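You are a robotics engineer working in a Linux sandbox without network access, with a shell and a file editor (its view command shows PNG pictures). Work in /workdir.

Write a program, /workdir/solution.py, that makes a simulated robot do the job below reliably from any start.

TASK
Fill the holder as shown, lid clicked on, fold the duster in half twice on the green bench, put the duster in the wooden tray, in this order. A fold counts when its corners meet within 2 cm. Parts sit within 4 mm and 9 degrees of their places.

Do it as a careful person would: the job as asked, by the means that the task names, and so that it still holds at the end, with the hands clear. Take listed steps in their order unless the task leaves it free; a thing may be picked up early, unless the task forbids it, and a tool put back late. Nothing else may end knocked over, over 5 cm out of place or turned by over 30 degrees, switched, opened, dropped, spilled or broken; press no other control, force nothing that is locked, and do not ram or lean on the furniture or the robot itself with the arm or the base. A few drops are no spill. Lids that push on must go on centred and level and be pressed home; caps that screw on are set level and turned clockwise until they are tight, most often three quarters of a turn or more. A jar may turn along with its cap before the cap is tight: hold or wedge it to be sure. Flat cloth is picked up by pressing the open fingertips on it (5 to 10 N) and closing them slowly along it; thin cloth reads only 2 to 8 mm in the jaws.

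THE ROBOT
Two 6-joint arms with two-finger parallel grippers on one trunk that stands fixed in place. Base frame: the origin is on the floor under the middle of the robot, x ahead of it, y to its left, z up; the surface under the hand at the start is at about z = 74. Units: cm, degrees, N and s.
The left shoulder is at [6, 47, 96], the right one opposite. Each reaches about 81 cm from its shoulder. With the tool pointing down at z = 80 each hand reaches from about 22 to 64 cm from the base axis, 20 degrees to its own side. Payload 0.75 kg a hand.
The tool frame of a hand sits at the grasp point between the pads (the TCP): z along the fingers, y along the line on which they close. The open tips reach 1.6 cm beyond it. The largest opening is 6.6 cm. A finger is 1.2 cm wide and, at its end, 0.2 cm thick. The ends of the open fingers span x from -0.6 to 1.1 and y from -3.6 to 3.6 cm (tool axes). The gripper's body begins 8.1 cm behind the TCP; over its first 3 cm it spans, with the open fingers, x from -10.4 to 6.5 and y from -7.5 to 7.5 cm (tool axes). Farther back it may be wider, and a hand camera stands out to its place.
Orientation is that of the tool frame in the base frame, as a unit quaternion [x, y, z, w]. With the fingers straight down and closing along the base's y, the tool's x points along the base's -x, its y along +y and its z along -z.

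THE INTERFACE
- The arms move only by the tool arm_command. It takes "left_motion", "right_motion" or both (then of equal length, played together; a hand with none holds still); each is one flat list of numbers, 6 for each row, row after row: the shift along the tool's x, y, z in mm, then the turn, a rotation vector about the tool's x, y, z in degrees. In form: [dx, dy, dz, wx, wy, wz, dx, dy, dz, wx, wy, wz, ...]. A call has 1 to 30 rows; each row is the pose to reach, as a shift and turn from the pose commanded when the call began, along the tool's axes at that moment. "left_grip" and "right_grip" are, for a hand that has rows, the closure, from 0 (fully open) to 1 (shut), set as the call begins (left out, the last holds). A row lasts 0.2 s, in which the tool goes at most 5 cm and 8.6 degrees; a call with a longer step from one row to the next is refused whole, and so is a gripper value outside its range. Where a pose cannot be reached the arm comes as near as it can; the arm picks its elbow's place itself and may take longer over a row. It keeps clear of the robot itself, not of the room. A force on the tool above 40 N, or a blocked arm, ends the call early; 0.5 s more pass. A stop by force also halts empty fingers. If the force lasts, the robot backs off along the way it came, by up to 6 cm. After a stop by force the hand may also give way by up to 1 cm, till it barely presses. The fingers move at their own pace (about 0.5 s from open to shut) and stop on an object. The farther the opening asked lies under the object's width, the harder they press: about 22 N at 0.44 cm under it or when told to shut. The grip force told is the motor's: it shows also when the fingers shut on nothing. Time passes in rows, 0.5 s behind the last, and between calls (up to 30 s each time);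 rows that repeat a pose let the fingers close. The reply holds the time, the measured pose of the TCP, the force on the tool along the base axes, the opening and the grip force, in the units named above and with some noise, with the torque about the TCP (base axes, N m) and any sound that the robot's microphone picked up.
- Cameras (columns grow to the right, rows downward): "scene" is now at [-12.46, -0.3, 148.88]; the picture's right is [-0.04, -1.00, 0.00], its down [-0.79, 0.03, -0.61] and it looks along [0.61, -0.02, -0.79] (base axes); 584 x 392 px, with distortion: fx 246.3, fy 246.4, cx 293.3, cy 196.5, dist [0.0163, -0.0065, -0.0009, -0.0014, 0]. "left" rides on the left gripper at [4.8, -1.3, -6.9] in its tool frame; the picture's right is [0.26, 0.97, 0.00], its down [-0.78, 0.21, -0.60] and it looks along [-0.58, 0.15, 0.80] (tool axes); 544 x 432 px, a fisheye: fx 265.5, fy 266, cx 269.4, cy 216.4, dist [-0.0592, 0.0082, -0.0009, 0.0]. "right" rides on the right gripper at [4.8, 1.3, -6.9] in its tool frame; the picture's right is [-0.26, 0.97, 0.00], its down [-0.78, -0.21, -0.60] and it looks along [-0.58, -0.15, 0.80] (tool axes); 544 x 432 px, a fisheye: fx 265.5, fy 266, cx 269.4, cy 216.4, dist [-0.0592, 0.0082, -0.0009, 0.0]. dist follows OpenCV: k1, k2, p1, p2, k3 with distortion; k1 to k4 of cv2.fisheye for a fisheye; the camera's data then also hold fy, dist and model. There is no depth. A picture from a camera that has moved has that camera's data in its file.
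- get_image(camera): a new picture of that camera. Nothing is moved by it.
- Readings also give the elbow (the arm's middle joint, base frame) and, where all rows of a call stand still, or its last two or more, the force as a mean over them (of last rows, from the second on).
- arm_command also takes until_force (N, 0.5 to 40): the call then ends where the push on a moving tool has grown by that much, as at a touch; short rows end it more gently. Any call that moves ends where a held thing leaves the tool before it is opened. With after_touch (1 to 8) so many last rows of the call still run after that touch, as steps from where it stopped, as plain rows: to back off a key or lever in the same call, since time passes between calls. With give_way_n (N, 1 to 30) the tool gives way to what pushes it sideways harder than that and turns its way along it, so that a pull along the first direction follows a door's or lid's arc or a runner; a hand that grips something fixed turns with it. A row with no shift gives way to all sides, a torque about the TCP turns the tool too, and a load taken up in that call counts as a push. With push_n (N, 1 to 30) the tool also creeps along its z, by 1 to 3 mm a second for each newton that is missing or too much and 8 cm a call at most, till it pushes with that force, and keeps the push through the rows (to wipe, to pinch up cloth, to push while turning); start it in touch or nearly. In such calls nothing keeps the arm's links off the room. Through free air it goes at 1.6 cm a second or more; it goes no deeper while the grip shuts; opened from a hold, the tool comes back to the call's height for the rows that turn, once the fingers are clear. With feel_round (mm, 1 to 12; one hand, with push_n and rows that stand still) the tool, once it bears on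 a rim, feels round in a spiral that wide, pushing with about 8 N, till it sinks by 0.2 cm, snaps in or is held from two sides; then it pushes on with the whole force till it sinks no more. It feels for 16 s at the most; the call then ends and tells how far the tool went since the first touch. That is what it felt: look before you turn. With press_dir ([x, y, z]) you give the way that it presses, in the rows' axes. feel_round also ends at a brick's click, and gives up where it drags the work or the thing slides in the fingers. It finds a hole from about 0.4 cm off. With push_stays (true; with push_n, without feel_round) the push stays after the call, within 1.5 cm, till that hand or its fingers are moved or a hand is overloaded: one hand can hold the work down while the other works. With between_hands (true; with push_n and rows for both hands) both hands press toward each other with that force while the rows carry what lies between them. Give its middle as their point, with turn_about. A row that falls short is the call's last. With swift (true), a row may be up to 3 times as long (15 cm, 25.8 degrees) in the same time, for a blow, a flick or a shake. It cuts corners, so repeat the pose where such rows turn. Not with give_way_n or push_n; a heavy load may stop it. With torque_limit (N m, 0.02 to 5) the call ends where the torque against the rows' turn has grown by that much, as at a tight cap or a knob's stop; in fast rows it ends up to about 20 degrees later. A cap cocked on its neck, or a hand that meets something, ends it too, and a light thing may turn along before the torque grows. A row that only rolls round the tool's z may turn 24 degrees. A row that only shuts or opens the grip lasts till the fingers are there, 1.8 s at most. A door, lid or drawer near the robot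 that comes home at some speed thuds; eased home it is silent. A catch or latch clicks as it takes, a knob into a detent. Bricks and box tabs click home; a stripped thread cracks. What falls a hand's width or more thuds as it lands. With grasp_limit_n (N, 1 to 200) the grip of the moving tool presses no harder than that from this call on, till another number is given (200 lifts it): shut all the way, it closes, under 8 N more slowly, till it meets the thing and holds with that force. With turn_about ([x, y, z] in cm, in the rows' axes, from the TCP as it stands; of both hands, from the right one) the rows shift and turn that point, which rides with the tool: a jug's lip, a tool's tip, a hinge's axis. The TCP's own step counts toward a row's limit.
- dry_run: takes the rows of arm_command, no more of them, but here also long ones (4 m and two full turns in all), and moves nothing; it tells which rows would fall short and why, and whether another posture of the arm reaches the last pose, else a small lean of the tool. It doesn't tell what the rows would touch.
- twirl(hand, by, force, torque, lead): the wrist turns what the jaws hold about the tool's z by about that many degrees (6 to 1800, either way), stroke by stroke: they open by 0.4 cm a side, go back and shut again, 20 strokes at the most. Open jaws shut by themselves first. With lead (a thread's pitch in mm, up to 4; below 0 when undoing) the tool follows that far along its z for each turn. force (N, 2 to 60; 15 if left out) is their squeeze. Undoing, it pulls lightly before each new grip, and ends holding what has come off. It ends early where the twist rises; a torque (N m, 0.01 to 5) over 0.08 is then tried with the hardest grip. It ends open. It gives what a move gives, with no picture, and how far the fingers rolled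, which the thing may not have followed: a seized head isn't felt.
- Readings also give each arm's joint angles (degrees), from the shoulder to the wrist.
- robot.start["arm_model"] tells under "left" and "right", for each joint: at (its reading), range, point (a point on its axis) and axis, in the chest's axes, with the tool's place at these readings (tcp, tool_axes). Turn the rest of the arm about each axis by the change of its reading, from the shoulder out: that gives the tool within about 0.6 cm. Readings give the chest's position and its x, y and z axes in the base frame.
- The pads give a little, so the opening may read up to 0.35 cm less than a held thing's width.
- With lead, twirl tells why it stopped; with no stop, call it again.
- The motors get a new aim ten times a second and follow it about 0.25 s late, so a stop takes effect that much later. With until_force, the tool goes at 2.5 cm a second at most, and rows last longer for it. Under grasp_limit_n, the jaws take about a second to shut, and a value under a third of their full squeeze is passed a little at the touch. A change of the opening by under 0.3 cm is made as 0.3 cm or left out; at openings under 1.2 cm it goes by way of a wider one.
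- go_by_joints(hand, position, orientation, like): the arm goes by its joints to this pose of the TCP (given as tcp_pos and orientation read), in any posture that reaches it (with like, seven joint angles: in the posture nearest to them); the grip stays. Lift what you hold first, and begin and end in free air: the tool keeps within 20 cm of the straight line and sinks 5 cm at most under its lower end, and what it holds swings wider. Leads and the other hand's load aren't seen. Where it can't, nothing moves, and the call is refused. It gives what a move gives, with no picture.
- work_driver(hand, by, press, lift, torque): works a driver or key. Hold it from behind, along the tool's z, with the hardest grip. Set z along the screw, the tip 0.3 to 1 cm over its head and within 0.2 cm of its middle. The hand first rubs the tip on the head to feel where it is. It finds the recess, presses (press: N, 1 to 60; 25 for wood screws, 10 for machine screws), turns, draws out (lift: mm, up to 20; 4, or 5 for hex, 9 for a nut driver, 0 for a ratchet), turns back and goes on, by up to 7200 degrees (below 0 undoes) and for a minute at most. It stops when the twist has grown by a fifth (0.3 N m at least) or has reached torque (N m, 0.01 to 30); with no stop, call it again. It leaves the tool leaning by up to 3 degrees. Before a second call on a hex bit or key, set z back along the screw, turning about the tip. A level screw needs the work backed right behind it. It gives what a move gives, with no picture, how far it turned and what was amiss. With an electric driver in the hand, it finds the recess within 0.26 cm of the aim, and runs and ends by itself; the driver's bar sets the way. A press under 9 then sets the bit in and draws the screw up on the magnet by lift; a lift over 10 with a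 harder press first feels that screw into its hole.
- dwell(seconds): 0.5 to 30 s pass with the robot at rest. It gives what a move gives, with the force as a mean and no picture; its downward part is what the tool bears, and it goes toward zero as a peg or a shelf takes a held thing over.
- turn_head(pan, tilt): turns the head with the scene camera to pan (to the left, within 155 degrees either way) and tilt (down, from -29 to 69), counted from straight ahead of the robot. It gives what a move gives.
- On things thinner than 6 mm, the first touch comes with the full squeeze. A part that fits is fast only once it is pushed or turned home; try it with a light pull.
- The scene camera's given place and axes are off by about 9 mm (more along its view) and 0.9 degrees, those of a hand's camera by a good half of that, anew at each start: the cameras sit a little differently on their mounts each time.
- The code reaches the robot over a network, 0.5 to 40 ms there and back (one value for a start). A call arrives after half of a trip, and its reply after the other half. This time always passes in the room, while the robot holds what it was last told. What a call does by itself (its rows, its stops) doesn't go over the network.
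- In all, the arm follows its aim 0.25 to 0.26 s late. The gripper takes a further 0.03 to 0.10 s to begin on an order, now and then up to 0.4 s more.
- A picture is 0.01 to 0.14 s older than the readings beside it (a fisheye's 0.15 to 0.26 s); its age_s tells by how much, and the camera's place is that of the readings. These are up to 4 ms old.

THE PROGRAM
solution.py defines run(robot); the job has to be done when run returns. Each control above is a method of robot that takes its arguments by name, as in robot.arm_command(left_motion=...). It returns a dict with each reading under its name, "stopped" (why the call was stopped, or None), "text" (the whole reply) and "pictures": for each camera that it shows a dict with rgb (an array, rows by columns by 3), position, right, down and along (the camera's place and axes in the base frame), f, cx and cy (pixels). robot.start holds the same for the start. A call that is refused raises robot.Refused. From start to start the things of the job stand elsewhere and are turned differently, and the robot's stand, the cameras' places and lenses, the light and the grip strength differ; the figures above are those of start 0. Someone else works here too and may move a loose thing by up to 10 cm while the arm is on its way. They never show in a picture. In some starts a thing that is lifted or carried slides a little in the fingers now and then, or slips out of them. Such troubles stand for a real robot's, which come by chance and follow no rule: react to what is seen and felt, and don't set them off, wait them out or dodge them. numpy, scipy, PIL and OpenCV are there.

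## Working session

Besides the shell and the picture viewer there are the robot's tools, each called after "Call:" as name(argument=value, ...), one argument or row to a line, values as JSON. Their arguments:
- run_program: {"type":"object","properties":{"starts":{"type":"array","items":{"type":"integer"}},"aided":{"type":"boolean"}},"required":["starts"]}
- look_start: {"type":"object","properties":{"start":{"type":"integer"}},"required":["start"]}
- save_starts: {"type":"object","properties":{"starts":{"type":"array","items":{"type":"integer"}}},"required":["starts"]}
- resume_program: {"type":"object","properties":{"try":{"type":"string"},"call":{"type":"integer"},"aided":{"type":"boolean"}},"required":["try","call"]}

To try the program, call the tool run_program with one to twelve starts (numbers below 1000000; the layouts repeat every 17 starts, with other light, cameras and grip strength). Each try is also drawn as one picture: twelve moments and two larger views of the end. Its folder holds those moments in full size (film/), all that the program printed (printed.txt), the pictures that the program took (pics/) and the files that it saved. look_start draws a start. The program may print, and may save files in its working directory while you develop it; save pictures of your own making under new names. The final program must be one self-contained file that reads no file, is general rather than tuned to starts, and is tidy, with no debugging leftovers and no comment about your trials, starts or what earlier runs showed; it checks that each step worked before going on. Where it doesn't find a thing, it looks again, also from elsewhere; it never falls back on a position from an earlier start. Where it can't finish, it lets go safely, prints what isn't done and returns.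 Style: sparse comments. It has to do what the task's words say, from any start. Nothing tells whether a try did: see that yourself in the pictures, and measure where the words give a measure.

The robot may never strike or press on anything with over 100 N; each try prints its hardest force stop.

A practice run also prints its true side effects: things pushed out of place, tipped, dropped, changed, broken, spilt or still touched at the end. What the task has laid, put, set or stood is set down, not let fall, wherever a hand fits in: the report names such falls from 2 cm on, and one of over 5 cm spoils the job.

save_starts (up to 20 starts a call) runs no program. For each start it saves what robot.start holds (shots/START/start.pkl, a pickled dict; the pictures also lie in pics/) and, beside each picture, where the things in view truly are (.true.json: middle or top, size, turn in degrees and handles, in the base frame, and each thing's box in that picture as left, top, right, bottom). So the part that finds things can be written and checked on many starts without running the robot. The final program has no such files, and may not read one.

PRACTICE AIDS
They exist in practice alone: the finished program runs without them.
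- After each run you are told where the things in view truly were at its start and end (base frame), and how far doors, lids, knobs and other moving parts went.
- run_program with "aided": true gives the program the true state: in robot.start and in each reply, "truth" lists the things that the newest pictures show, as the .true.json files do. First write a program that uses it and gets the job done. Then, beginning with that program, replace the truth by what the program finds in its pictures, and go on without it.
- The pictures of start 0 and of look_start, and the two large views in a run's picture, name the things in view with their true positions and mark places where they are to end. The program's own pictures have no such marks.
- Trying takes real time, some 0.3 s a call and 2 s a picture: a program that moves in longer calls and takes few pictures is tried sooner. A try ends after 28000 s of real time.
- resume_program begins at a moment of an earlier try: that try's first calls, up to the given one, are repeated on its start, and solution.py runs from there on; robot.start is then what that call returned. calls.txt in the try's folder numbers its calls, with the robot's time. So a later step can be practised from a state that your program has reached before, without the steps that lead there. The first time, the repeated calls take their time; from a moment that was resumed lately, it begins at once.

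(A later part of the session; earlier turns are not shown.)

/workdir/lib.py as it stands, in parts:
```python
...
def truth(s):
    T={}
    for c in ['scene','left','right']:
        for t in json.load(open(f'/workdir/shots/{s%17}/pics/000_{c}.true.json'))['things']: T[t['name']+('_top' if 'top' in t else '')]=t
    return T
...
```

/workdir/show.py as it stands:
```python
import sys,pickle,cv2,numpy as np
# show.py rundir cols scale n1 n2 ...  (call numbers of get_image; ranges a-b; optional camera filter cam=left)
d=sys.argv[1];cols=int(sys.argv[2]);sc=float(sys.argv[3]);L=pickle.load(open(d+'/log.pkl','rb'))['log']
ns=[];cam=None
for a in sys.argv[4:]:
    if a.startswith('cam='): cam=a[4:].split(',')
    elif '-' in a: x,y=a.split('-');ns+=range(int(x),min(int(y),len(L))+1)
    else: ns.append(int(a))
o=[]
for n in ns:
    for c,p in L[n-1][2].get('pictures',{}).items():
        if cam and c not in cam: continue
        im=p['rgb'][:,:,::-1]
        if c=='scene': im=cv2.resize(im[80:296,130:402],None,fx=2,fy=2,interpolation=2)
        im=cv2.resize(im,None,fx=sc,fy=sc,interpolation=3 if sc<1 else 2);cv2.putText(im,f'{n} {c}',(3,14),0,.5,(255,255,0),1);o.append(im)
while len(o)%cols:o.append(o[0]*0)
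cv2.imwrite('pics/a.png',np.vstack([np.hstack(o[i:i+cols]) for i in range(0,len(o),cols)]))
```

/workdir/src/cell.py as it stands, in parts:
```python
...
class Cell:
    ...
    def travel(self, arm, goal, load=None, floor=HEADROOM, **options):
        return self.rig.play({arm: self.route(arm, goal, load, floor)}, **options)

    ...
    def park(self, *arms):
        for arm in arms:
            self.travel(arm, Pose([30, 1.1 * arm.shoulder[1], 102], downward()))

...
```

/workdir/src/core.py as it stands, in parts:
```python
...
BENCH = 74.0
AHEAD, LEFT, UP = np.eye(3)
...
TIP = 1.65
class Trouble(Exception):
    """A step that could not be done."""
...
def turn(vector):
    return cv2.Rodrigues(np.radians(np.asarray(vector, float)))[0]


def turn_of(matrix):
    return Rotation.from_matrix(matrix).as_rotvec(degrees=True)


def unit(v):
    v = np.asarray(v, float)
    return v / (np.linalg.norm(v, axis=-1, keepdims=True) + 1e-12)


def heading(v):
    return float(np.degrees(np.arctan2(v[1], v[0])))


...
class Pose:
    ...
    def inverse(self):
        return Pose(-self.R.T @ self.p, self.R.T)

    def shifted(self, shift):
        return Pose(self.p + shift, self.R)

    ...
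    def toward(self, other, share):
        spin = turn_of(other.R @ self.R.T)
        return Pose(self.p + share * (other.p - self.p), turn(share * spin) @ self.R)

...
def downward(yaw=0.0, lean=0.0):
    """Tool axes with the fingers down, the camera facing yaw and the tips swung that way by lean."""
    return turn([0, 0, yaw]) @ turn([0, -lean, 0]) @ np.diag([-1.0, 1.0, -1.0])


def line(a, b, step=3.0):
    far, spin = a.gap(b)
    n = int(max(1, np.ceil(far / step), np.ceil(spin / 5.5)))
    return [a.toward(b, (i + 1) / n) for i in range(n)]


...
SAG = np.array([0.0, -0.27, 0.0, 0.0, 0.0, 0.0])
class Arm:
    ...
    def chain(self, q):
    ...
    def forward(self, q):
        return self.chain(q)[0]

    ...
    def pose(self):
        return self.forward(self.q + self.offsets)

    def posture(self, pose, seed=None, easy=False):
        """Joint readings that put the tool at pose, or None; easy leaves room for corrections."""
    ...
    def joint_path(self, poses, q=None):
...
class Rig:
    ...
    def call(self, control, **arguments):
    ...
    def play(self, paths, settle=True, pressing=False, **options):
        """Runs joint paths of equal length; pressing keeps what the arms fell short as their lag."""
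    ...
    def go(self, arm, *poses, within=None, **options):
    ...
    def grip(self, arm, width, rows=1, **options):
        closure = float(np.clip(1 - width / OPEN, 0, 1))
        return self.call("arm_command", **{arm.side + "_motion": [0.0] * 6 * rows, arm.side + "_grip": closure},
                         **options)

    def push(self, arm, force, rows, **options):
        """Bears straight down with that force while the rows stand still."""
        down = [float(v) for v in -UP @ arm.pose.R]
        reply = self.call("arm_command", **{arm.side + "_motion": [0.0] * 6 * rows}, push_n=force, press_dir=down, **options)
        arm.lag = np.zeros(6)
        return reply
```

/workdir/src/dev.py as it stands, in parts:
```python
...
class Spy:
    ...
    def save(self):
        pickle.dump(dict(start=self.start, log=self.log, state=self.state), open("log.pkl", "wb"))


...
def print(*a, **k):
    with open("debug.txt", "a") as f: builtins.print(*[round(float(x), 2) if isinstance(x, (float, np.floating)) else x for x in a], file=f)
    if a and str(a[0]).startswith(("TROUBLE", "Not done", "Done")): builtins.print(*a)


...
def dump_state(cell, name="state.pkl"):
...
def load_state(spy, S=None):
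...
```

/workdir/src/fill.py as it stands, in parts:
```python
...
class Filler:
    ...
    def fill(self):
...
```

```bash
cd /workdir; mkdir -p states; for s in 14 3 22; do cp runs/018_start$s/state.pkl states/$s.pkl; done; head -32 runs/018_start2/debug.txt | cut -c1-170; grep -h "^right\|^left" runs/018_start*/debug.txt | cut -c1-200; grep -h SETBACK runs/018_start14/debug.txt; python show.py runs/018_start2 4 0.6 14-36 cam=left,scene
```

```text
holder 0.54 0.93 [60.1  24.23 75.54]
tray 0.59 0.99 [ 49.23 -51.2   71.07]
leaflet 0.65 0.85 [75.92 24.   77.28]
right 6 [-2.97 -0.25 -0.01  2.25  0.34 -0.09] [ 0.85 10.38  1.6   7.99  4.51  0.79  1.12  0.94]
left 6 [-1.68 -0.31  0.23  3.07 -0.05 -0.72] [ 1.01 10.1   1.57  7.99  4.57  0.77  1.08  0.9   1.04  0.13  0.83  0.83  0.71  0.95]
  refine tin 0.31 0.55 387 [53.62 21.38 74.  ] 0.0
  refine tin 0.51 0.35 43 [28.01  9.29 76.44] [-0.03 -1.    0.01]
  refine tin 0.51 0.35 43 [28.03  9.53 76.43] [-0.04 -1.    0.  ]
  refine tin 0.47 0.21 322 [40.4  32.4  76.05] [-0.84 -0.55  0.04]
  refine lid 0.84 0.79 475 [38.14 31.2  74.02] -0.0
  refine bottle 0.61 0.87 934 [38.71 22.78 73.99] 0.0
  refine brush 0.67 0.83 519 [40.54 45.38 73.95] 0.0
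  refine dark stick 0.84 1.0 278 [48.99 38.86 73.99] 13.56
  refine pale stick 0.83 0.95 432 [48.2  21.86 74.03] -9.74
tin # 30
  SETBACK the tin is not to be seen # 30 6.59
  refine tin 0.26 0.07 139 [55.3   6.24 74.01] -0.0
  refine tin 0.62 0.14 204 [40.9  29.05 76.38] [-0.8   0.61  0.03]
  refine tin 0.69 0.18 206 [40.33 31.12 76.01] [-1.   -0.04  0.02]
  refine tin 0.61 0.16 204 [40.35 28.79 76.64] [-0.64  0.76  0.09]
  refine lid 0.84 0.79 335 [38.1  31.23 74.06] -0.0
  refine bottle 0.59 0.87 574 [38.68 22.79 73.92] 0.0
  refine brush 0.69 0.78 514 [40.45 45.46 73.95] -0.0
  refine dark stick 0.84 0.83 201 [48.89 38.87 74.06] 6.93
  refine pale stick 0.88 0.95 288 [48.19 21.92 73.95] -7.75
tin # 39
  SETBACK the tin is not to be seen # 39 6.59
  refine tin 0.24 0.09 348 [43.    6.56 73.96] -0.0
  refine tin 0.62 0.13 206 [41.02 29.77 76.25] [-0.92  0.4   0.04]
  refine tin 0.59 0.13 206 [40.76 29.25 76.63] [-0.78  0.62  0.06]
  refine tin 0.67 0.17 206 [40.37 31.04 76.15] [-1.   -0.01  0.01]
  refine lid 0.82 0.65 329 [38.01 31.18 73.88] -0.0
right 6 [ 0.65 -0.25  0.26 -4.89  0.84 -2.95] [0.1  1.07 0.73 8.63 5.79 1.56 1.46 0.45]
left 6 [ 0.35 -0.1  -0.29  2.85 -1.07 -0.06] [0.22 0.98 0.76 8.67 5.64 1.61 1.54 0.47 0.78 0.27 0.64 1.08 0.89 1.09]
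right 6 [-2.97 -0.25 -0.01  2.25  0.34 -0.09] [ 0.85 10.38  1.6   7.99  4.51  0.79  1.12  0.94]
left 6 [-1.68 -0.31  0.23  3.07 -0.05 -0.72] [ 1.01 10.1   1.57  7.99  4.57  0.77  1.08  0.9   1.04  0.13  0.83  0.83  0.71  0.95]
right 6 [-1.02 -0.31  0.24  4.49 -1.03 -1.88] [0.23 0.12 0.81 0.7  0.73 0.62 0.42 0.96]
left 6 [-0.29 -0.21  0.13 -0.19 -0.52 -2.15] [0.49 0.12 0.83 0.69 0.72 0.62 0.44 0.98 0.6  0.68 0.69 0.48 0.4  0.84]
right 6 [-0.8  -0.24  0.18  1.   -0.97  1.43] [ 0.47  0.6   0.73 10.25  0.5   0.4   0.87  1.32]
left 6 [ 0.2  -0.13  0.07 -0.92 -0.42 -0.76] [ 0.46  0.7   0.7  10.21  0.51  0.37  0.92  1.34  0.84  0.56  0.46  0.56  0.43  0.79]
  SETBACK the parts no longer stand where they stood # 37 6.59
  SETBACK the parts no longer stand where they stood # 86 6.59
```

View /workdir/pics/a.png

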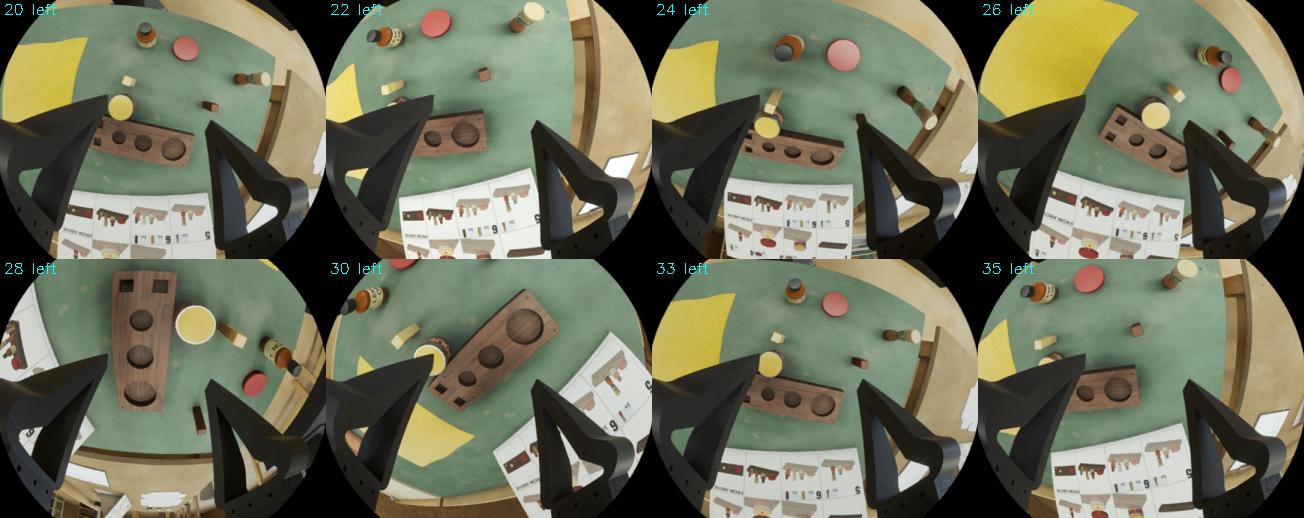

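```bash
cd /workdir; cat > src/t_c.py <<'E'


class Lab:
    def __init__(self, robot):
        self.spy = Spy(robot); self.cell = load_state(self.spy); self.rig = self.cell.rig; self.L, self.R = self.rig.arms

    def snap(self, tag, cams=('scene',)):
        for c in cams: self.spy.get_image(camera=c)
        d = self.spy.truth['duster']; C = np.array(d['own_corners'])
        print(self.spy.n, tag, C.tolist(), d['top_z'], d['lies_open'], 'w', self.L.width, self.R.width)
        return C

    def tool(self, spot, R):
        return Pose(np.asarray(spot, float) - R @ (0.3, 0, TIP), R)

    def reach(self, arm, spots, yaw):
        for lean in (0, 10, 20, 30, 40, 50):
            for s in (1, -1):
                R = downward(yaw, s * lean)
                if all(arm.posture(self.tool(p, R), easy=True) is not None for p in spots): return R
        raise Trouble("no reach")

    def pinch(self, arm, spot, R, opening=4.0, force=7, tag=''):
        rig = self.rig
        g = self.tool([spot[0], spot[1], BENCH + 0.1], R)
        rig.grip(arm, opening)
        self.cell.travel(arm, g.shifted(3 * UP), floor=0 if arm.pose.p[2] < 82 else 84)
        rig.go(arm, g.shifted(1.0 * UP), within=0.2)
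        rig.go(arm, g.shifted(-0.8 * UP), step=0.2, until_force=5)
        print(' touch', arm.pose.p - g.p, arm.force)
        rig.push(arm, force, 5)
        print(' pushed', arm.pose.p - g.p, arm.force); self.spy.get_image(camera=arm.side)
        rig.push(arm, force, 10, **{arm.side + '_grip': 1.0}, grasp_limit_n=30)
        print(' shut', arm.pose.p - g.p, arm.force, arm.width); self.snap('pinched' + tag, (arm.side,))
        return arm.width > 0.1

    def move(self, goals, step=1.5, **o):
        """goals: {arm: [poses]}"""
        paths = {a: [] for a in goals}; last = {a: a.pose for a in goals}
        for i in range(len(next(iter(goals.values())))):
            n = max(len(line(last[a], goals[a][i], step)) for a in goals)
            for a in goals:
                paths[a] += [last[a].toward(goals[a][i], (k + 1) / n) for k in range(n)]; last[a] = goals[a][i]
        return self.rig.play({a: a.joint_path(p) for a, p in paths.items()}, **o)


def run(robot):
    lab = Lab(robot)
    try:
        exp(lab, lab.L, lab.R, lab.rig)
    except Trouble as e:
        print("TROUBLE", e)
    finally:
        lab.spy.save()
E
cat > src/e1.py <<'E'


def exp(lab, L, R, rig):
    C = lab.snap('start')
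    ml, mr = (C[0] + C[3]) / 2, (C[1] + C[2]) / 2
    u = unit(ml - mr); yaw = heading(u)
    pl, pr = ml - 2 * u, mr + 2 * u
    half = np.linalg.norm(pl - pr) / 2
    ends = lambda x, z, s: np.array([x, s * half, BENCH + z])
    RL = lab.reach(L, [pl, pl + 18 * UP, ends(52, 17, 1), ends(32, 0, 1)], yaw - 180); RR = lab.reach(R, [pr, pr + 18 * UP, ends(52, 17, -1), ends(32, 0, -1)], yaw)
    print(RL[:, 2], RR[:, 2])
    for arm, p, Rm in ((L, pl, RL), (R, pr, RR)):
        if not lab.pinch(arm, p, Rm): return
    lab.snap('both')
    lab.move({a: [a.pose.shifted(8 * UP)] for a in (L, R)}); lab.snap('up8', ('scene', 'left'))
    lab.move({a: [a.pose.shifted(10 * UP)] for a in (L, R)}); lab.snap('up18', ('scene', 'left'))
    back = turn([0, 0, 90 - yaw])
    def to(*pts): lab.move({L: [lab.tool(ends(x, z, 1), back @ RL) for x, z in pts], R: [lab.tool(ends(x, z, -1), back @ RR) for x, z in pts]})
    to((52, 17)); lab.snap('over')
    to((50, 15), (42, 9)); lab.snap('half', ('scene', 'left'))
    to((31, 1.0)); lab.snap('laid', ('scene', 'left'))
    rig.call('arm_command', left_motion=[0.] * 6, right_motion=[0.] * 6, left_grip=0.5, right_grip=0.5); lab.snap('open', ('left',))
    lab.move({a: [a.pose.shifted(8 * UP)] for a in (L, R)}); lab.snap('clear', ('left',))
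    lab.cell.park(L, R); lab.snap('end')
    dump_state(lab.cell)
E
cat > mx.sh <<'E'
cd /workdir/src; cat core.py vision.py survey.py cell.py fill.py $(ls cloth.py 2>/dev/null) dev.py t_c.py $1.py > ../solution.py; cd ..; python -c "import solution"
E
sh mx.sh e1
```

```text
(no output)
```

Call:
resume_program(
  try="runs/018_start14",
  call=249,
  aided=true,
)

```text
start 14: the program ran to its end; ended at 443 s after 13 calls; force stops 0; side effects: duster is still touched; picture: runs/019_start14/film.png
truly, at the start (base frame, cm): polish tin middle [42.9, 17.9, 76.1], turned -173.0 degrees; lemon oil bottle middle [39.8, 43.7, 78.7], turned 147.0 degrees; round wax brush middle [44.9, 34.7, 79.6], turned -68.0 degrees; pale filler stick middle [45.1, 24.0, 77.1], turned -115.0 degrees; dark filler stick middle [28.2, 32.2, 77.1], turned -125.0 degrees; red lid middle [37.4, 34.0, 74.6], turned -174.0 degrees; duster middle [47.0, -3.1, 74.0], its own corners [[29.7, 14.9, 74.1], [29.4, -19.5, 74.1], [63.5, -20.3, 74.1], [63.8, 14.0, 74.1]], 100% lying open; green bench top [65.0, -3.0, 74.0], turned -90.0 degrees; wooden tray top [44.2, -36.3, 74.5], turned -78.0 degrees
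truly, at the end (base frame, cm): polish tin middle [55.1, 38.6, 77.1], turned -123.0 degrees; lemon oil bottle middle [55.1, 31.8, 79.7], turned -164.0 degrees; round wax brush middle [55.0, 26.5, 80.6], turned -23.0 degrees; pale filler stick middle [53.0, 21.6, 78.1], turned -91.0 degrees; red lid middle [55.1, 38.6, 78.8], turned -138.0 degrees; duster middle [47.7, -3.0, 74.1], its own corners [[32.1, 15.9, 74.1], [29.4, -18.4, 74.1], [63.5, -20.8, 74.1], [64.3, 13.5, 74.1]], 100% lying open; green bench top [65.0, -3.0, 74.0], turned -90.0 degrees; wooden tray top [44.2, -36.3, 74.5], turned -78.0 degrees; wooden tray middle [44.2, -36.3, 75.5], turned -78.0 degrees
```

```bash
cd /workdir; cat runs/019_start14/debug.txt | cut -c1-200; python show.py runs/019_start14 3 0.8 1-13
```

```text
1 start [[29.7, 14.9, 74.1], [29.4, -19.5, 74.1], [63.5, -20.3, 74.1], [63.8, 14.0, 74.1]] 74.2 1.0 w 2.2 6.59
[ 0.  0. -1.] [ 0.  0. -1.]
   #9 "stopped in row 9 (left hand): touch 
 touch [0.15 0.01 0.06] [-0.4 -0.5  1.4]
 pushed [ 0.33 -0.16  0.06] [-2.58  2.03  5.5 ]
 shut [ 0.38 -0.34  0.04] [-2.74  2.07  8.17] 0.0
13 pinched [[32.1, 15.9, 74.1], [29.4, -18.4, 74.1], [63.5, -20.8, 74.1], [64.3, 13.5, 74.1]] 75.4 1.0 w 0.0 6.59
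```

View /workdir/pics/a.png

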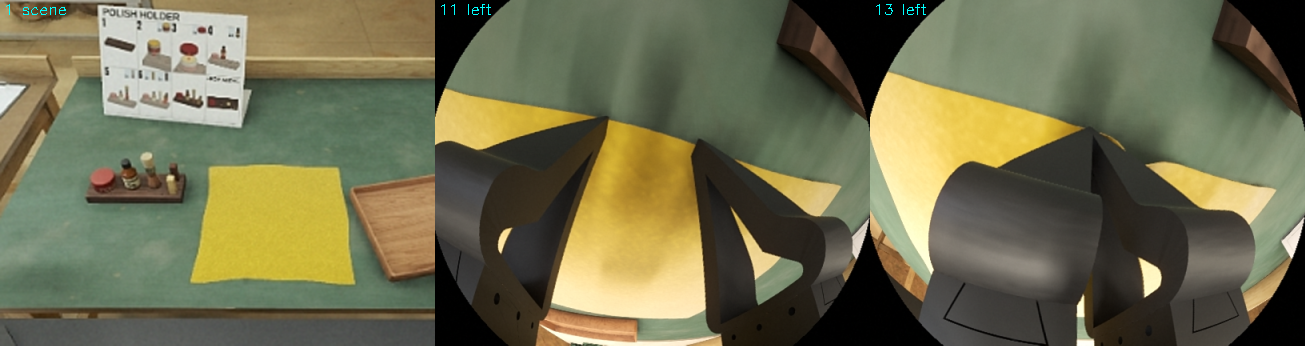

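```bash
cd /workdir; cat > src/e2.py <<'E'


def exp(lab, L, R, rig):
    def tilt(a): return round(float(np.degrees(np.arcsin(a.pose.R[2, 1]))), 2)
    trials = [(4, 7, 0, 30), (4, 7, 1.0, 30), (4, 7, -1.0, 30), (4, 7, 2.0, 30), (4, 7, -2.0, 30), (6, 7, 0, 30), (2.5, 7, 0, 30), (4, 7, 0, 6), (4, 12, 0, 30), (4, 4, 0, 30)]
    for arm, spot, yaw in ((L, [44, 8], -90), (R, [44, -12], 90)):
        for opening, force, roll, lim in trials:
            C0 = np.array(lab.spy.truth['duster']['own_corners']) if 'duster' in lab.spy.truth else lab.snap('s')
            Rm = downward(yaw) @ turn([roll, 0, 0])
            g = lab.tool([*spot, BENCH + 0.1], Rm)
            rig.grip(arm, opening)
            if arm.pose.p[2] > 85: lab.cell.travel(arm, g.shifted(3 * UP), floor=84)
            rig.go(arm, g.shifted(1.0 * UP), within=0.2)
            t0 = tilt(arm)
            rig.go(arm, g.shifted(-0.8 * UP), step=0.2, until_force=5)
            t1 = tilt(arm)
            rig.push(arm, force, 5); t2 = tilt(arm); f2 = arm.force
            rig.push(arm, force, 10, **{arm.side + '_grip': 1.0}, grasp_limit_n=lim)
            lab.spy.get_image(camera=arm.side); C1 = np.array(lab.spy.truth['duster']['own_corners'])
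            print(lab.spy.n, arm.side, (opening, force, roll, lim), 'tilts', t0, t1, t2, tilt(arm), 'f', f2, 'W', arm.width, 'dx', (C1 - C0)[:, 0], lab.spy.truth['duster']['top_z'])
            if arm.width > 0.05: rig.push(arm, force, 5, **{arm.side + '_grip': 1 - opening / 6.6})
            rig.go(arm, g.shifted(2.5 * UP)); lab.spy.get_image(camera=arm.side)
        lab.cell.park(arm)
E
sh mx.sh e2
```

```text
(no output)
```

Call:
resume_program(
  try="runs/018_start14",
  call=249,
  aided=true,
)

```text
start 14: the program ran to its end; ended at 757 s after 205 calls; force stops 0; side effects: none; picture: runs/020_start14/film.png
truly, at the start (base frame, cm): polish tin middle [42.9, 17.9, 76.1], turned -173.0 degrees; lemon oil bottle middle [39.8, 43.7, 78.7], turned 147.0 degrees; round wax brush middle [44.9, 34.7, 79.6], turned -68.0 degrees; pale filler stick middle [45.1, 24.0, 77.1], turned -115.0 degrees; dark filler stick middle [28.2, 32.2, 77.1], turned -125.0 degrees; red lid middle [37.4, 34.0, 74.6], turned -174.0 degrees; duster middle [47.0, -3.1, 74.0], its own corners [[29.7, 14.9, 74.1], [29.4, -19.5, 74.1], [63.5, -20.3, 74.1], [63.8, 14.0, 74.1]], 100% lying open; green bench top [65.0, -3.0, 74.0], turned -90.0 degrees; wooden tray top [44.2, -36.3, 74.5], turned -78.0 degrees
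truly, at the end (base frame, cm): polish tin middle [55.1, 38.6, 77.1], turned -123.0 degrees; lemon oil bottle middle [55.1, 31.8, 79.7], turned -164.0 degrees; round wax brush middle [55.0, 26.5, 80.6], turned -23.0 degrees; pale filler stick middle [53.0, 21.6, 78.1], turned -91.0 degrees; dark filler stick middle [57.2, 21.6, 78.1], turned -91.0 degrees; red lid middle [55.1, 38.6, 78.8], turned -138.0 degrees; duster middle [46.6, -2.9, 74.3], its own corners [[33.3, 16.1, 74.1], [32.2, -16.1, 74.1], [57.1, -22.1, 74.1], [64.2, 10.9, 74.1]], 85% lying open; green bench top [65.0, -3.0, 74.0], turned -90.0 degrees; wooden tray top [44.2, -36.3, 74.5], turned -78.0 degrees; wooden tray middle [44.2, -36.3, 75.5], turned -78.0 degrees
```

```bash
cd /workdir; grep -v "touch" runs/020_start14/debug.txt | cut -c1-200
```

```text
10 left (4, 7, 0, 30) tilts 0.04 0.47 0.96 1.04 f [-2.47  2.42  5.2 ] W 0.0 dx [2.8 0.1 0.1 1.1] 74.2
18 left (4, 7, 1.0, 30) tilts -1.16 -1.23 -0.33 -0.17 f [-0.53  0.36  4.13] W 0.3 dx [ 3.8 -0.2 -0.4 -1. ] 77.4
30 left (4, 7, -1.0, 30) tilts 1.09 0.86 1.35 1.6 f [-2.05  2.48  5.44] W 0.17 dx [ 1.5  0.   0.  -0.6] 76.5
40 left (4, 7, 2.0, 30) tilts -1.88 -2.1 -1.45 -1.21 f [-2.29  2.38  4.46] W 0.23 dx [ 1.7  0.1  0.  -0.5] 75.6
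51 left (4, 7, -2.0, 30) tilts 1.96 2.15 2.71 2.8 f [-2.3   2.15  4.95] W 0.17 dx [ 1.3  0.  -0.1  0.1] 76.7
61 left (6, 7, 0, 30) tilts -0.03 -0.02 0.23 0.47 f [-0.55  0.95  6.28] W 0.86 dx [ 3.6  0.  -0.1 -1.5] 77.2
71 left (2.5, 7, 0, 30) tilts 0.05 -0.02 0.47 0.63 f [-2.13  2.1   5.19] W 0.17 dx [ 1.4  0.   0.  -0.1] 75.7
80 left (4, 7, 0, 6) tilts -0.05 0.06 0.31 0.96 f [-2.3   2.1   5.16] W 0.91 dx [2.3 0.1 0.  0.1] 76.6
89 left (4, 12, 0, 30) tilts 0.04 0.31 0.63 0.38 f [-2.43  2.72 10.57] W 0.47 dx [ 3.3  0.  -0.2 -0.5] 76.8
98 left (4, 4, 0, 30) tilts -0.04 -0.11 0.22 0.55 f [-2.11  2.35  4.72] W 0.23 dx [ 2.4  0.1  0.  -0.6] 76.2
111 right (4, 7, 0, 30) tilts -0.15 -0.29 -0.54 -0.55 f [-2.11 -1.82  5.71] W 0.21 dx [-0.6  2.3 -2.   0.1] 76.8
121 right (4, 7, 1.0, 30) tilts -0.73 -0.95 -1.36 -1.45 f [-0.85 -0.56  5.81] W 0.17 dx [-0.3  2.2 -1.2  0. ] 76.9
130 right (4, 7, -1.0, 30) tilts 1.07 1.08 0.51 0.02 f [-2.52 -2.68  5.4 ] W 0.19 dx [-0.3  2.9 -3.7  0.1] 77.1
139 right (4, 7, 2.0, 30) tilts -1.94 -2.09 -2.58 -2.74 f [-1.45 -1.73  5.65] W 0.25 dx [ 0.   1.6 -0.2  0. ] 77.1
151 right (4, 7, -2.0, 30) tilts 1.89 1.99 1.49 1.25 f [-2.5  -1.99  5.26] W 0.21 dx [-0.5  2.3  0.   0. ] 77.8
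162 right (6, 7, 0, 30) tilts -0.15 -0.21 -0.54 -0.89 f [-2.83 -2.83  5.3 ] W 0.84 dx [-0.3  3.5  0.3  0.1] 78.3
171 right (2.5, 7, 0, 30) tilts -0.08 -0.06 -0.46 -0.79 f [-2.46 -2.36  6.05] W 0.82 dx [0.  0.7 0.  0. ] 77.4
180 right (4, 7, 0, 6) tilts 0.42 0.43 0.03 -0.31 f [-1.58 -1.2   5.23] W 1.03 dx [-0.2  2.2 -0.2  0. ] 76.8
189 right (4, 12, 0, 30) tilts 0.08 0.1 -0.96 -1.04 f [-2.03 -2.52 11.2 ] W 0.3 dx [-0.1  2.6 -0.1  0. ] 77.0
201 right (4, 4, 0, 30) tilts 0.1 0.02 -0.3 -0.55 f [-2.26 -2.37  4.81] W 0.25 dx [-0.2  1.5 -1.   0. ] 77.8
```

```bash
cd /workdir; python show.py runs/020_start14 6 0.45 1-125
```

```text
(no output)
```

View /workdir/pics/a.png

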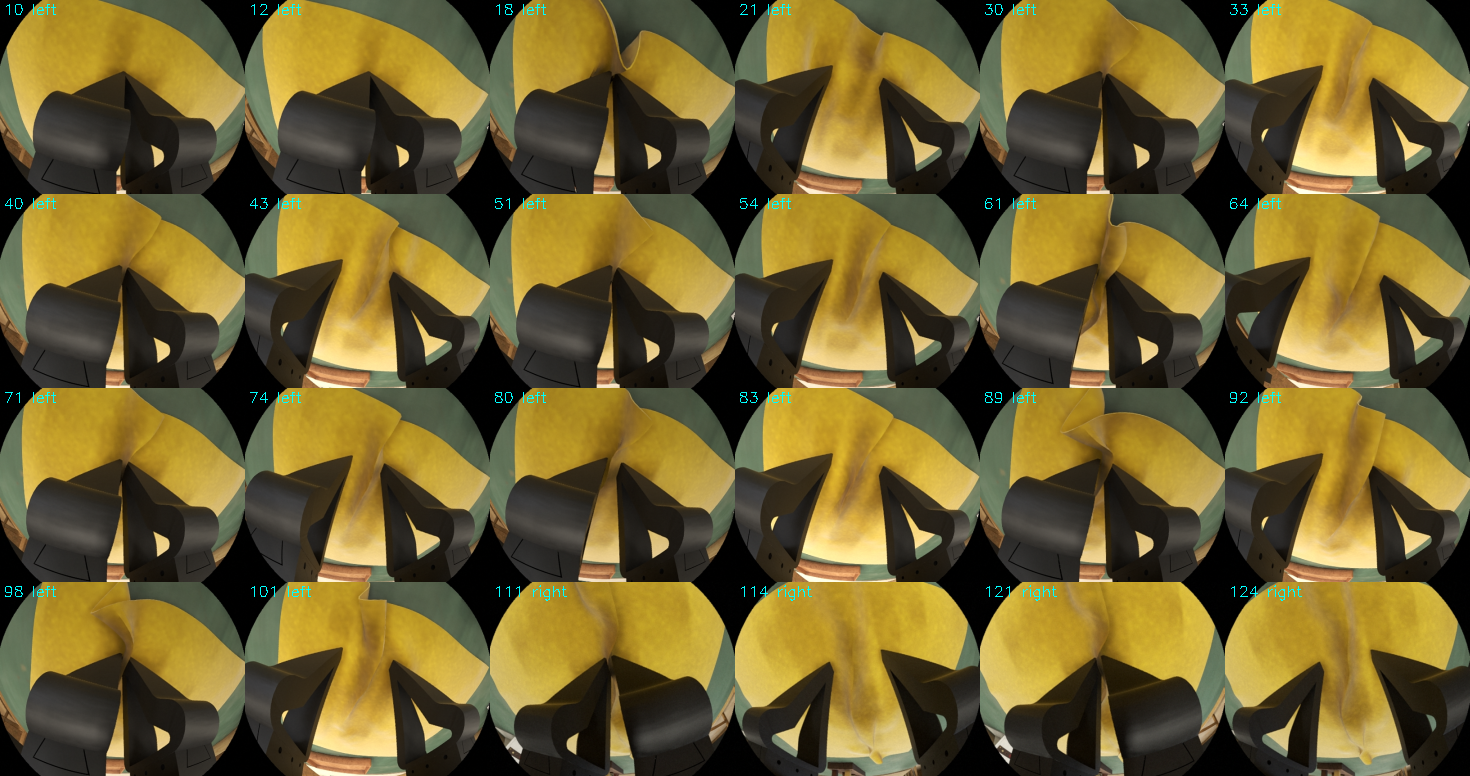

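```bash
cd /workdir; cat > src/e3.py <<'E'


def exp(lab, L, R, rig):
    def tilt(a): return round(float(np.degrees(np.arcsin(a.pose.R[2, 1]))), 2)
    def C():
        d = lab.spy.truth['duster']; return np.array(d['own_corners'])[:, 0]
    for arm, spot, yaw in ((L, [44, 3], -90), (R, [44, -8], 90)):
        for roll in (-2, 3, -1, 2, 0, 1, 0.5):
            roll *= 1 if arm is L else -1
            Rm = downward(yaw) @ turn([roll, 0, 0])
            g = lab.tool([*spot, BENCH + 0.1], Rm)
            if arm.pose.p[2] > 85: rig.grip(arm, 4.0); lab.cell.travel(arm, g.shifted(3 * UP), floor=84)
            rig.go(arm, g.shifted(0.7 * UP), within=0.2)
            t0 = tilt(arm)
            rig.go(arm, g.shifted(-0.8 * UP), step=0.2, until_force=5)
            t1 = tilt(arm); z1 = arm.pose.p - g.p
            rig.push(arm, 6, 4); t2 = tilt(arm); f2 = arm.force
            lab.spy.get_image(camera=arm.side); C0 = C()
            rig.push(arm, 6, 3, **{arm.side + '_grip': 1 - 2.8 / 6.6}, grasp_limit_n=30)
            lab.spy.get_image(camera=arm.side); C1 = C()
            print(lab.spy.n, arm.side, roll, 'tilts', t0, t1, t2, tilt(arm), 'z', z1[2], (arm.pose.p - g.p), 'f', f2, 'W', arm.width, 'dx', C1 - C0, lab.spy.truth['duster']['top_z'])
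            rig.push(arm, 6, 3, **{arm.side + '_grip': 1 - 4 / 6.6})
            rig.go(arm, g.shifted(1.5 * UP))
        lab.cell.park(arm)
E
sh mx.sh e3
```

```text
(no output)
```

Call:
resume_program(
  try="runs/018_start14",
  call=249,
  aided=true,
)

```text
start 14: the program ran to its end; ended at 612 s after 149 calls; force stops 0; side effects: none; picture: runs/021_start14/film.png
truly, at the start (base frame, cm): polish tin middle [42.9, 17.9, 76.1], turned -173.0 degrees; lemon oil bottle middle [39.8, 43.7, 78.7], turned 147.0 degrees; round wax brush middle [44.9, 34.7, 79.6], turned -68.0 degrees; pale filler stick middle [45.1, 24.0, 77.1], turned -115.0 degrees; dark filler stick middle [28.2, 32.2, 77.1], turned -125.0 degrees; red lid middle [37.4, 34.0, 74.6], turned -174.0 degrees; duster middle [47.0, -3.1, 74.0], its own corners [[29.7, 14.9, 74.1], [29.4, -19.5, 74.1], [63.5, -20.3, 74.1], [63.8, 14.0, 74.1]], 100% lying open; green bench top [65.0, -3.0, 74.0], turned -90.0 degrees; wooden tray top [44.2, -36.3, 74.5], turned -78.0 degrees
truly, at the end (base frame, cm): polish tin middle [55.1, 38.6, 77.1], turned -123.0 degrees; lemon oil bottle middle [55.1, 31.8, 79.7], turned -164.0 degrees; round wax brush middle [55.0, 26.5, 80.6], turned -23.0 degrees; pale filler stick middle [53.0, 21.6, 78.1], turned -91.0 degrees; dark filler stick middle [57.2, 21.6, 78.1], turned -91.0 degrees; red lid middle [55.1, 38.6, 78.8], turned -138.0 degrees; duster middle [44.4, -2.7, 74.1], its own corners [[27.6, 15.5, 74.1], [26.7, -18.8, 74.1], [60.8, -19.7, 74.1], [61.0, 14.0, 74.1]], 100% lying open; green bench top [65.0, -3.0, 74.0], turned -90.0 degrees; wooden tray top [44.2, -36.3, 74.5], turned -78.0 degrees; wooden tray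 middle [44.2, -36.3, 75.5], turned -78.0 degrees
```

```bash
cd /workdir; grep -v "touch" runs/021_start14/debug.txt | cut -c1-200
```

```text
12 left -2 tilts 1.93 1.28 1.84 2.09 z 0.1 [ 0.06 -0.17  0.05] f [-1.6   2.12  3.14] W 2.87 dx [0.6 0.1 0.  0. ] 74.2
21 left 3 tilts -3.06 -2.98 -2.57 -2.49 z 0.13 [ 0.06 -0.19  0.07] f [ 0.84 -0.55  5.1 ] W 2.74 dx [-0.1 -0.1  0.  -0.4] 74.4
31 left -1 tilts 1.04 1.21 1.21 1.2 z 0.07 [ 0.04 -0.26  0.03] f [-1.71  2.39  3.11] W 2.77 dx [0.5 0.  0.1 0. ] 74.2
39 left 2 tilts -1.77 -2.34 -1.93 -1.69 z 0.18 [ 0.16 -0.07  0.06] f [-2.54  3.09  2.93] W 2.74 dx [ 0.  -0.2  0.  -0.5] 74.3
49 left 0 tilts 0.16 0.08 0.25 0.74 z 0.5 [ 0.35 -0.22  0.03] f [-2.33  2.85  1.37] W 2.79 dx [ 0.8 -0.1  0.2  0. ] 74.3
60 left 1 tilts -0.97 -0.81 -0.32 -0.31 z 0.04 [ 0.4  -0.3   0.03] f [ 0.13 -0.26  2.85] W 2.83 dx [ 0.3  0.   0.  -0.5] 75.0
70 left 0.5 tilts -0.55 -0.16 -0.16 0.33 z 0.18 [ 0.37 -0.32  0.02] f [-2.24  2.52  1.2 ] W 2.58 dx [ 0.7 -0.1  0.  -0.8] 75.4
86 right 2 tilts -1.8 -1.97 -2.21 -2.21 z 0.38 [0.13 0.06 0.34] f [0.98 0.74 5.35] W 2.83 dx [0.  0.3 0.  0.1] 74.7
95 right -3 tilts 2.99 2.84 2.02 1.78 z 0.42 [0.38 0.4  0.33] f [-2.83 -2.85  3.35] W 2.81 dx [-0.2  0.  -0.4  0. ] 74.4
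105 right 1 tilts -1.32 -1.06 -1.39 -1.39 z 0.33 [0.03 0.12 0.31] f [-1.5  -1.72  3.85] W 2.83 dx [0.  0.5 0.  0.2] 74.7
115 right -2 tilts 2.11 1.7 1.13 0.64 z 0.38 [0.63 0.45 0.31] f [-2.95 -2.88  3.69] W 2.79 dx [-0.1  0.  -0.3  0. ] 74.4
126 right 0 tilts 0.15 -0.0 -0.58 -0.67 z 0.31 [0.17 0.31 0.31] f [ 0.39 -0.02  5.12] W 2.58 dx [-0.1  0.5  0.   0.2] 75.2
135 right -1 tilts 1.05 0.81 0.57 0.31 z 0.35 [0.32 0.31 0.3 ] f [-2.51 -2.25  3.91] W 2.74 dx [-0.2 -0.2 -0.5  0. ] 74.7
146 right -0.5 tilts 0.65 0.41 -0.02 -0.18 z 0.32 [0.29 0.29 0.29] f [-1.41 -1.55  3.79] W 2.7 dx [-0.1  0.5 -0.3  0. ] 75.3
```

```bash
cd /workdir; cat > src/e4.py <<'E'


def exp(lab, L, R, rig):
    def tilt(a): return np.degrees(np.arcsin(a.pose.R[2, :2]))
    def torques(arm, r):
        pose, axes, pts = arm.chain(arm.q)
        F = np.array(r[arm.side + '_wrist_force']); M = np.array(r[arm.side + '_wrist_torque'])
        return np.cross(axes, pose.p - pts) @ F / 100 + axes @ M
    for arm, spot, yaw in ((L, [36, 30], -90), (R, [50, -10], 90)):
        g = lab.tool([*spot, BENCH + 0.1], downward(yaw))
        rig.grip(arm, 4.0); lab.cell.travel(arm, g.shifted(3 * UP), floor=84)
        rig.go(arm, g.shifted(0.5 * UP), within=0.2)
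        rig.go(arm, g.shifted(-0.8 * UP), step=0.2, until_force=5)
        q0 = arm.q.copy(); pose, axes, pts = arm.chain(q0)
        lever = np.cross(axes, pose.p - pts) @ -UP / 100
        print(arm.side, 'lever', lever, 'q', q0, tilt(arm))
        for k in (0, 1, 2, 3, 4, 2, 0):
            aim = q0 + k * lever * 1.0
            base = arm.forward(arm.q + arm.lag + SAG).inverse(); s = base @ arm.forward(aim + SAG)
            r = rig.call('arm_command', **{arm.side + '_motion': [float(v) for v in np.r_[10 * s.p, turn_of(s.R)]] * 3})
            arm.lag = aim - arm.q
            print(k, 'err', arm.lag, 'tau', torques(arm, r), 'F', arm.force, 'p', arm.pose.p - g.p, 'tilt', tilt(arm))
        rig.go(arm, g.shifted(3 * UP))
        lab.cell.park(arm)
E
sh mx.sh e4
```

```text
(no output)
```

Call:
resume_program(
  try="runs/018_start14",
  call=249,
  aided=true,
)

```text
start 14: the program ran to its end; ended at 473 s after 29 calls; force stops 0; side effects: none; picture: runs/022_start14/film.png
truly, at the start (base frame, cm): polish tin middle [42.9, 17.9, 76.1], turned -173.0 degrees; lemon oil bottle middle [39.8, 43.7, 78.7], turned 147.0 degrees; round wax brush middle [44.9, 34.7, 79.6], turned -68.0 degrees; pale filler stick middle [45.1, 24.0, 77.1], turned -115.0 degrees; dark filler stick middle [28.2, 32.2, 77.1], turned -125.0 degrees; red lid middle [37.4, 34.0, 74.6], turned -174.0 degrees; duster middle [47.0, -3.1, 74.0], its own corners [[29.7, 14.9, 74.1], [29.4, -19.5, 74.1], [63.5, -20.3, 74.1], [63.8, 14.0, 74.1]], 100% lying open; green bench top [65.0, -3.0, 74.0], turned -90.0 degrees; wooden tray top [44.2, -36.3, 74.5], turned -78.0 degrees
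truly, at the end (base frame, cm): polish tin middle [55.1, 38.6, 77.1], turned -123.0 degrees; lemon oil bottle middle [55.1, 31.8, 79.7], turned -164.0 degrees; round wax brush middle [55.0, 26.5, 80.6], turned -23.0 degrees; pale filler stick middle [53.0, 21.6, 78.1], turned -91.0 degrees; dark filler stick middle [57.2, 21.6, 78.1], turned -91.0 degrees; red lid middle [55.1, 38.6, 78.8], turned -138.0 degrees; duster middle [47.0, -3.1, 74.0], its own corners [[29.7, 14.9, 74.1], [29.4, -19.5, 74.1], [63.5, -20.3, 74.1], [63.7, 14.0, 74.1]], 100% lying open; green bench top [65.0, -3.0, 74.0], turned -90.0 degrees; wooden tray top [44.2, -36.3, 74.5], turned -78.0 degrees; wooden tray middle [44.2, -36.3, 75.5], turned -78.0 degrees
```

```bash
cd /workdir; grep -v "touch" runs/022_start14/debug.txt | cut -c1-200
```

```text
left lever [ 0.    0.34  0.16  0.   -0.01  0.  ] q [ 29.53  25.18 121.67  -3.12  35.09 -60.03] [ 0.32 -0.34]
0 err [ 0.03  0.14 -0.01 -0.1   0.09  0.12] tau [ 0.11  0.22 -0.19  0.01 -0.16  0.  ] F [ 1.   -0.92 -1.19] p [ 0.01  0.09 -0.01] tilt [ 0.16 -0.18]
1 err [ 0.07  0.54  0.12 -0.39 -0.23  0.25] tau [-0.1  -0.07 -0.45 -0.04 -0.23 -0.01] F [ 0.27 -0.21 -0.67] p [-0.1   0.12  0.02] tilt [ 0.16 -0.5 ]
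2 err [ 0.03  0.85  0.24 -0.44 -0.06  0.24] tau [-0.18 -0.16 -0.07 -0.03  0.01  0.03] F [ 0.44 -0.39  0.22] p [-0.09  0.08 -0.01] tilt [ 0.08 -0.42]
3 err [-0.01  1.22  0.18 -0.33 -0.11  0.03] tau [-0.21 -1.36 -0.14 -0.07  0.3   0.05] F [0.36 0.   2.19] p [-0.25  0.16 -0.05] tilt [ 0.25 -0.59]
4 err [ 0.02  1.53  0.37 -0.32 -0.11  0.06] tau [-0.04 -3.85 -1.58 -0.02  0.15  0.1 ] F [-0.06  0.58  9.57] p [-0.23  0.17 -0.06] tilt [ 0.25 -0.59]
2 err [-0.08  0.84  0.07 -0.08 -0.18  0.08] tau [ 0.22 -1.3  -1.39  0.02 -0.5  -0.02] F [ 0.29 -1.3   3.67] p [-0.25  0.17 -0.06] tilt [ 0.4  -0.59]
0 err [-0.01  0.19 -0.29 -0.33 -0.06  0.26] tau [-0.26  0.47  0.14 -0.12 -0.01 -0.03] F [ 0.47 -0.42 -1.1 ] p [-0.25  0.16 -0.06] tilt [ 0.25 -0.58]
right lever [ 0.    0.58  0.29 -0.01  0.    0.  ] q [ 40.34  61.48  46.22   4.68  72.01 -46.77] [0.45 0.28]
0 err [ 0.01  0.05  0.25  0.02 -0.52 -0.02] tau [-0.15  1.26  1.57 -0.16  0.98 -0.05] F [-3.84 -3.31  0.6 ] p [-0.09 -0.19  0.54] tilt [0.62 0.44]
1 err [ 0.1   0.56  0.39 -0.37 -0.11  0.04] tau [-0.32 -0.18 -0.36 -0.12 -0.3  -0.01] F [1.17 1.03 0.52] p [-0.08 -0.13  0.4 ] tilt [0.21 0.52]
2 err [ 0.12  0.96  0.83 -0.37 -0.31  0.05] tau [ 1.1  -2.7  -1.11  0.34  0.21 -0.04] F [-1.73 -1.06  5.92] p [-0.11 -0.18  0.3 ] tilt [0.37 0.69]
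3 err [ 0.08  1.47  1.24 -0.26 -0.36 -0.03] tau [ 0.58 -5.96 -2.87  0.22  0.01 -0.05] F [-1.59 -0.75 10.45] p [-0.09 -0.17  0.29] tilt [0.45 0.61]
4 err [ 0.05  2.05  1.49 -0.17 -0.2  -0.09] tau [  0.13 -10.08  -5.29   0.09  -0.42   0.01] F [-0.17  1.19 15.69] p [-0.05 -0.15  0.27] tilt [0.45 0.44]
2 err [ 0.04  1.02  0.73 -0.14 -0.14 -0.1 ] tau [ 0.8  -5.37 -2.36  0.29  0.24 -0.01] F [-1.03 -0.13 10.13] p [-0.08 -0.16  0.3 ] tilt [0.45 0.44]
0 err [ 0.08 -0.07  0.24 -0.24 -0.18 -0.02] tau [-0.53 -0.03 -0.05 -0.13 -0.03  0.04] F [-1.66 -1.28  0.4 ] p [-0.05 -0.13  0.41] tilt [0.29 0.44]
```

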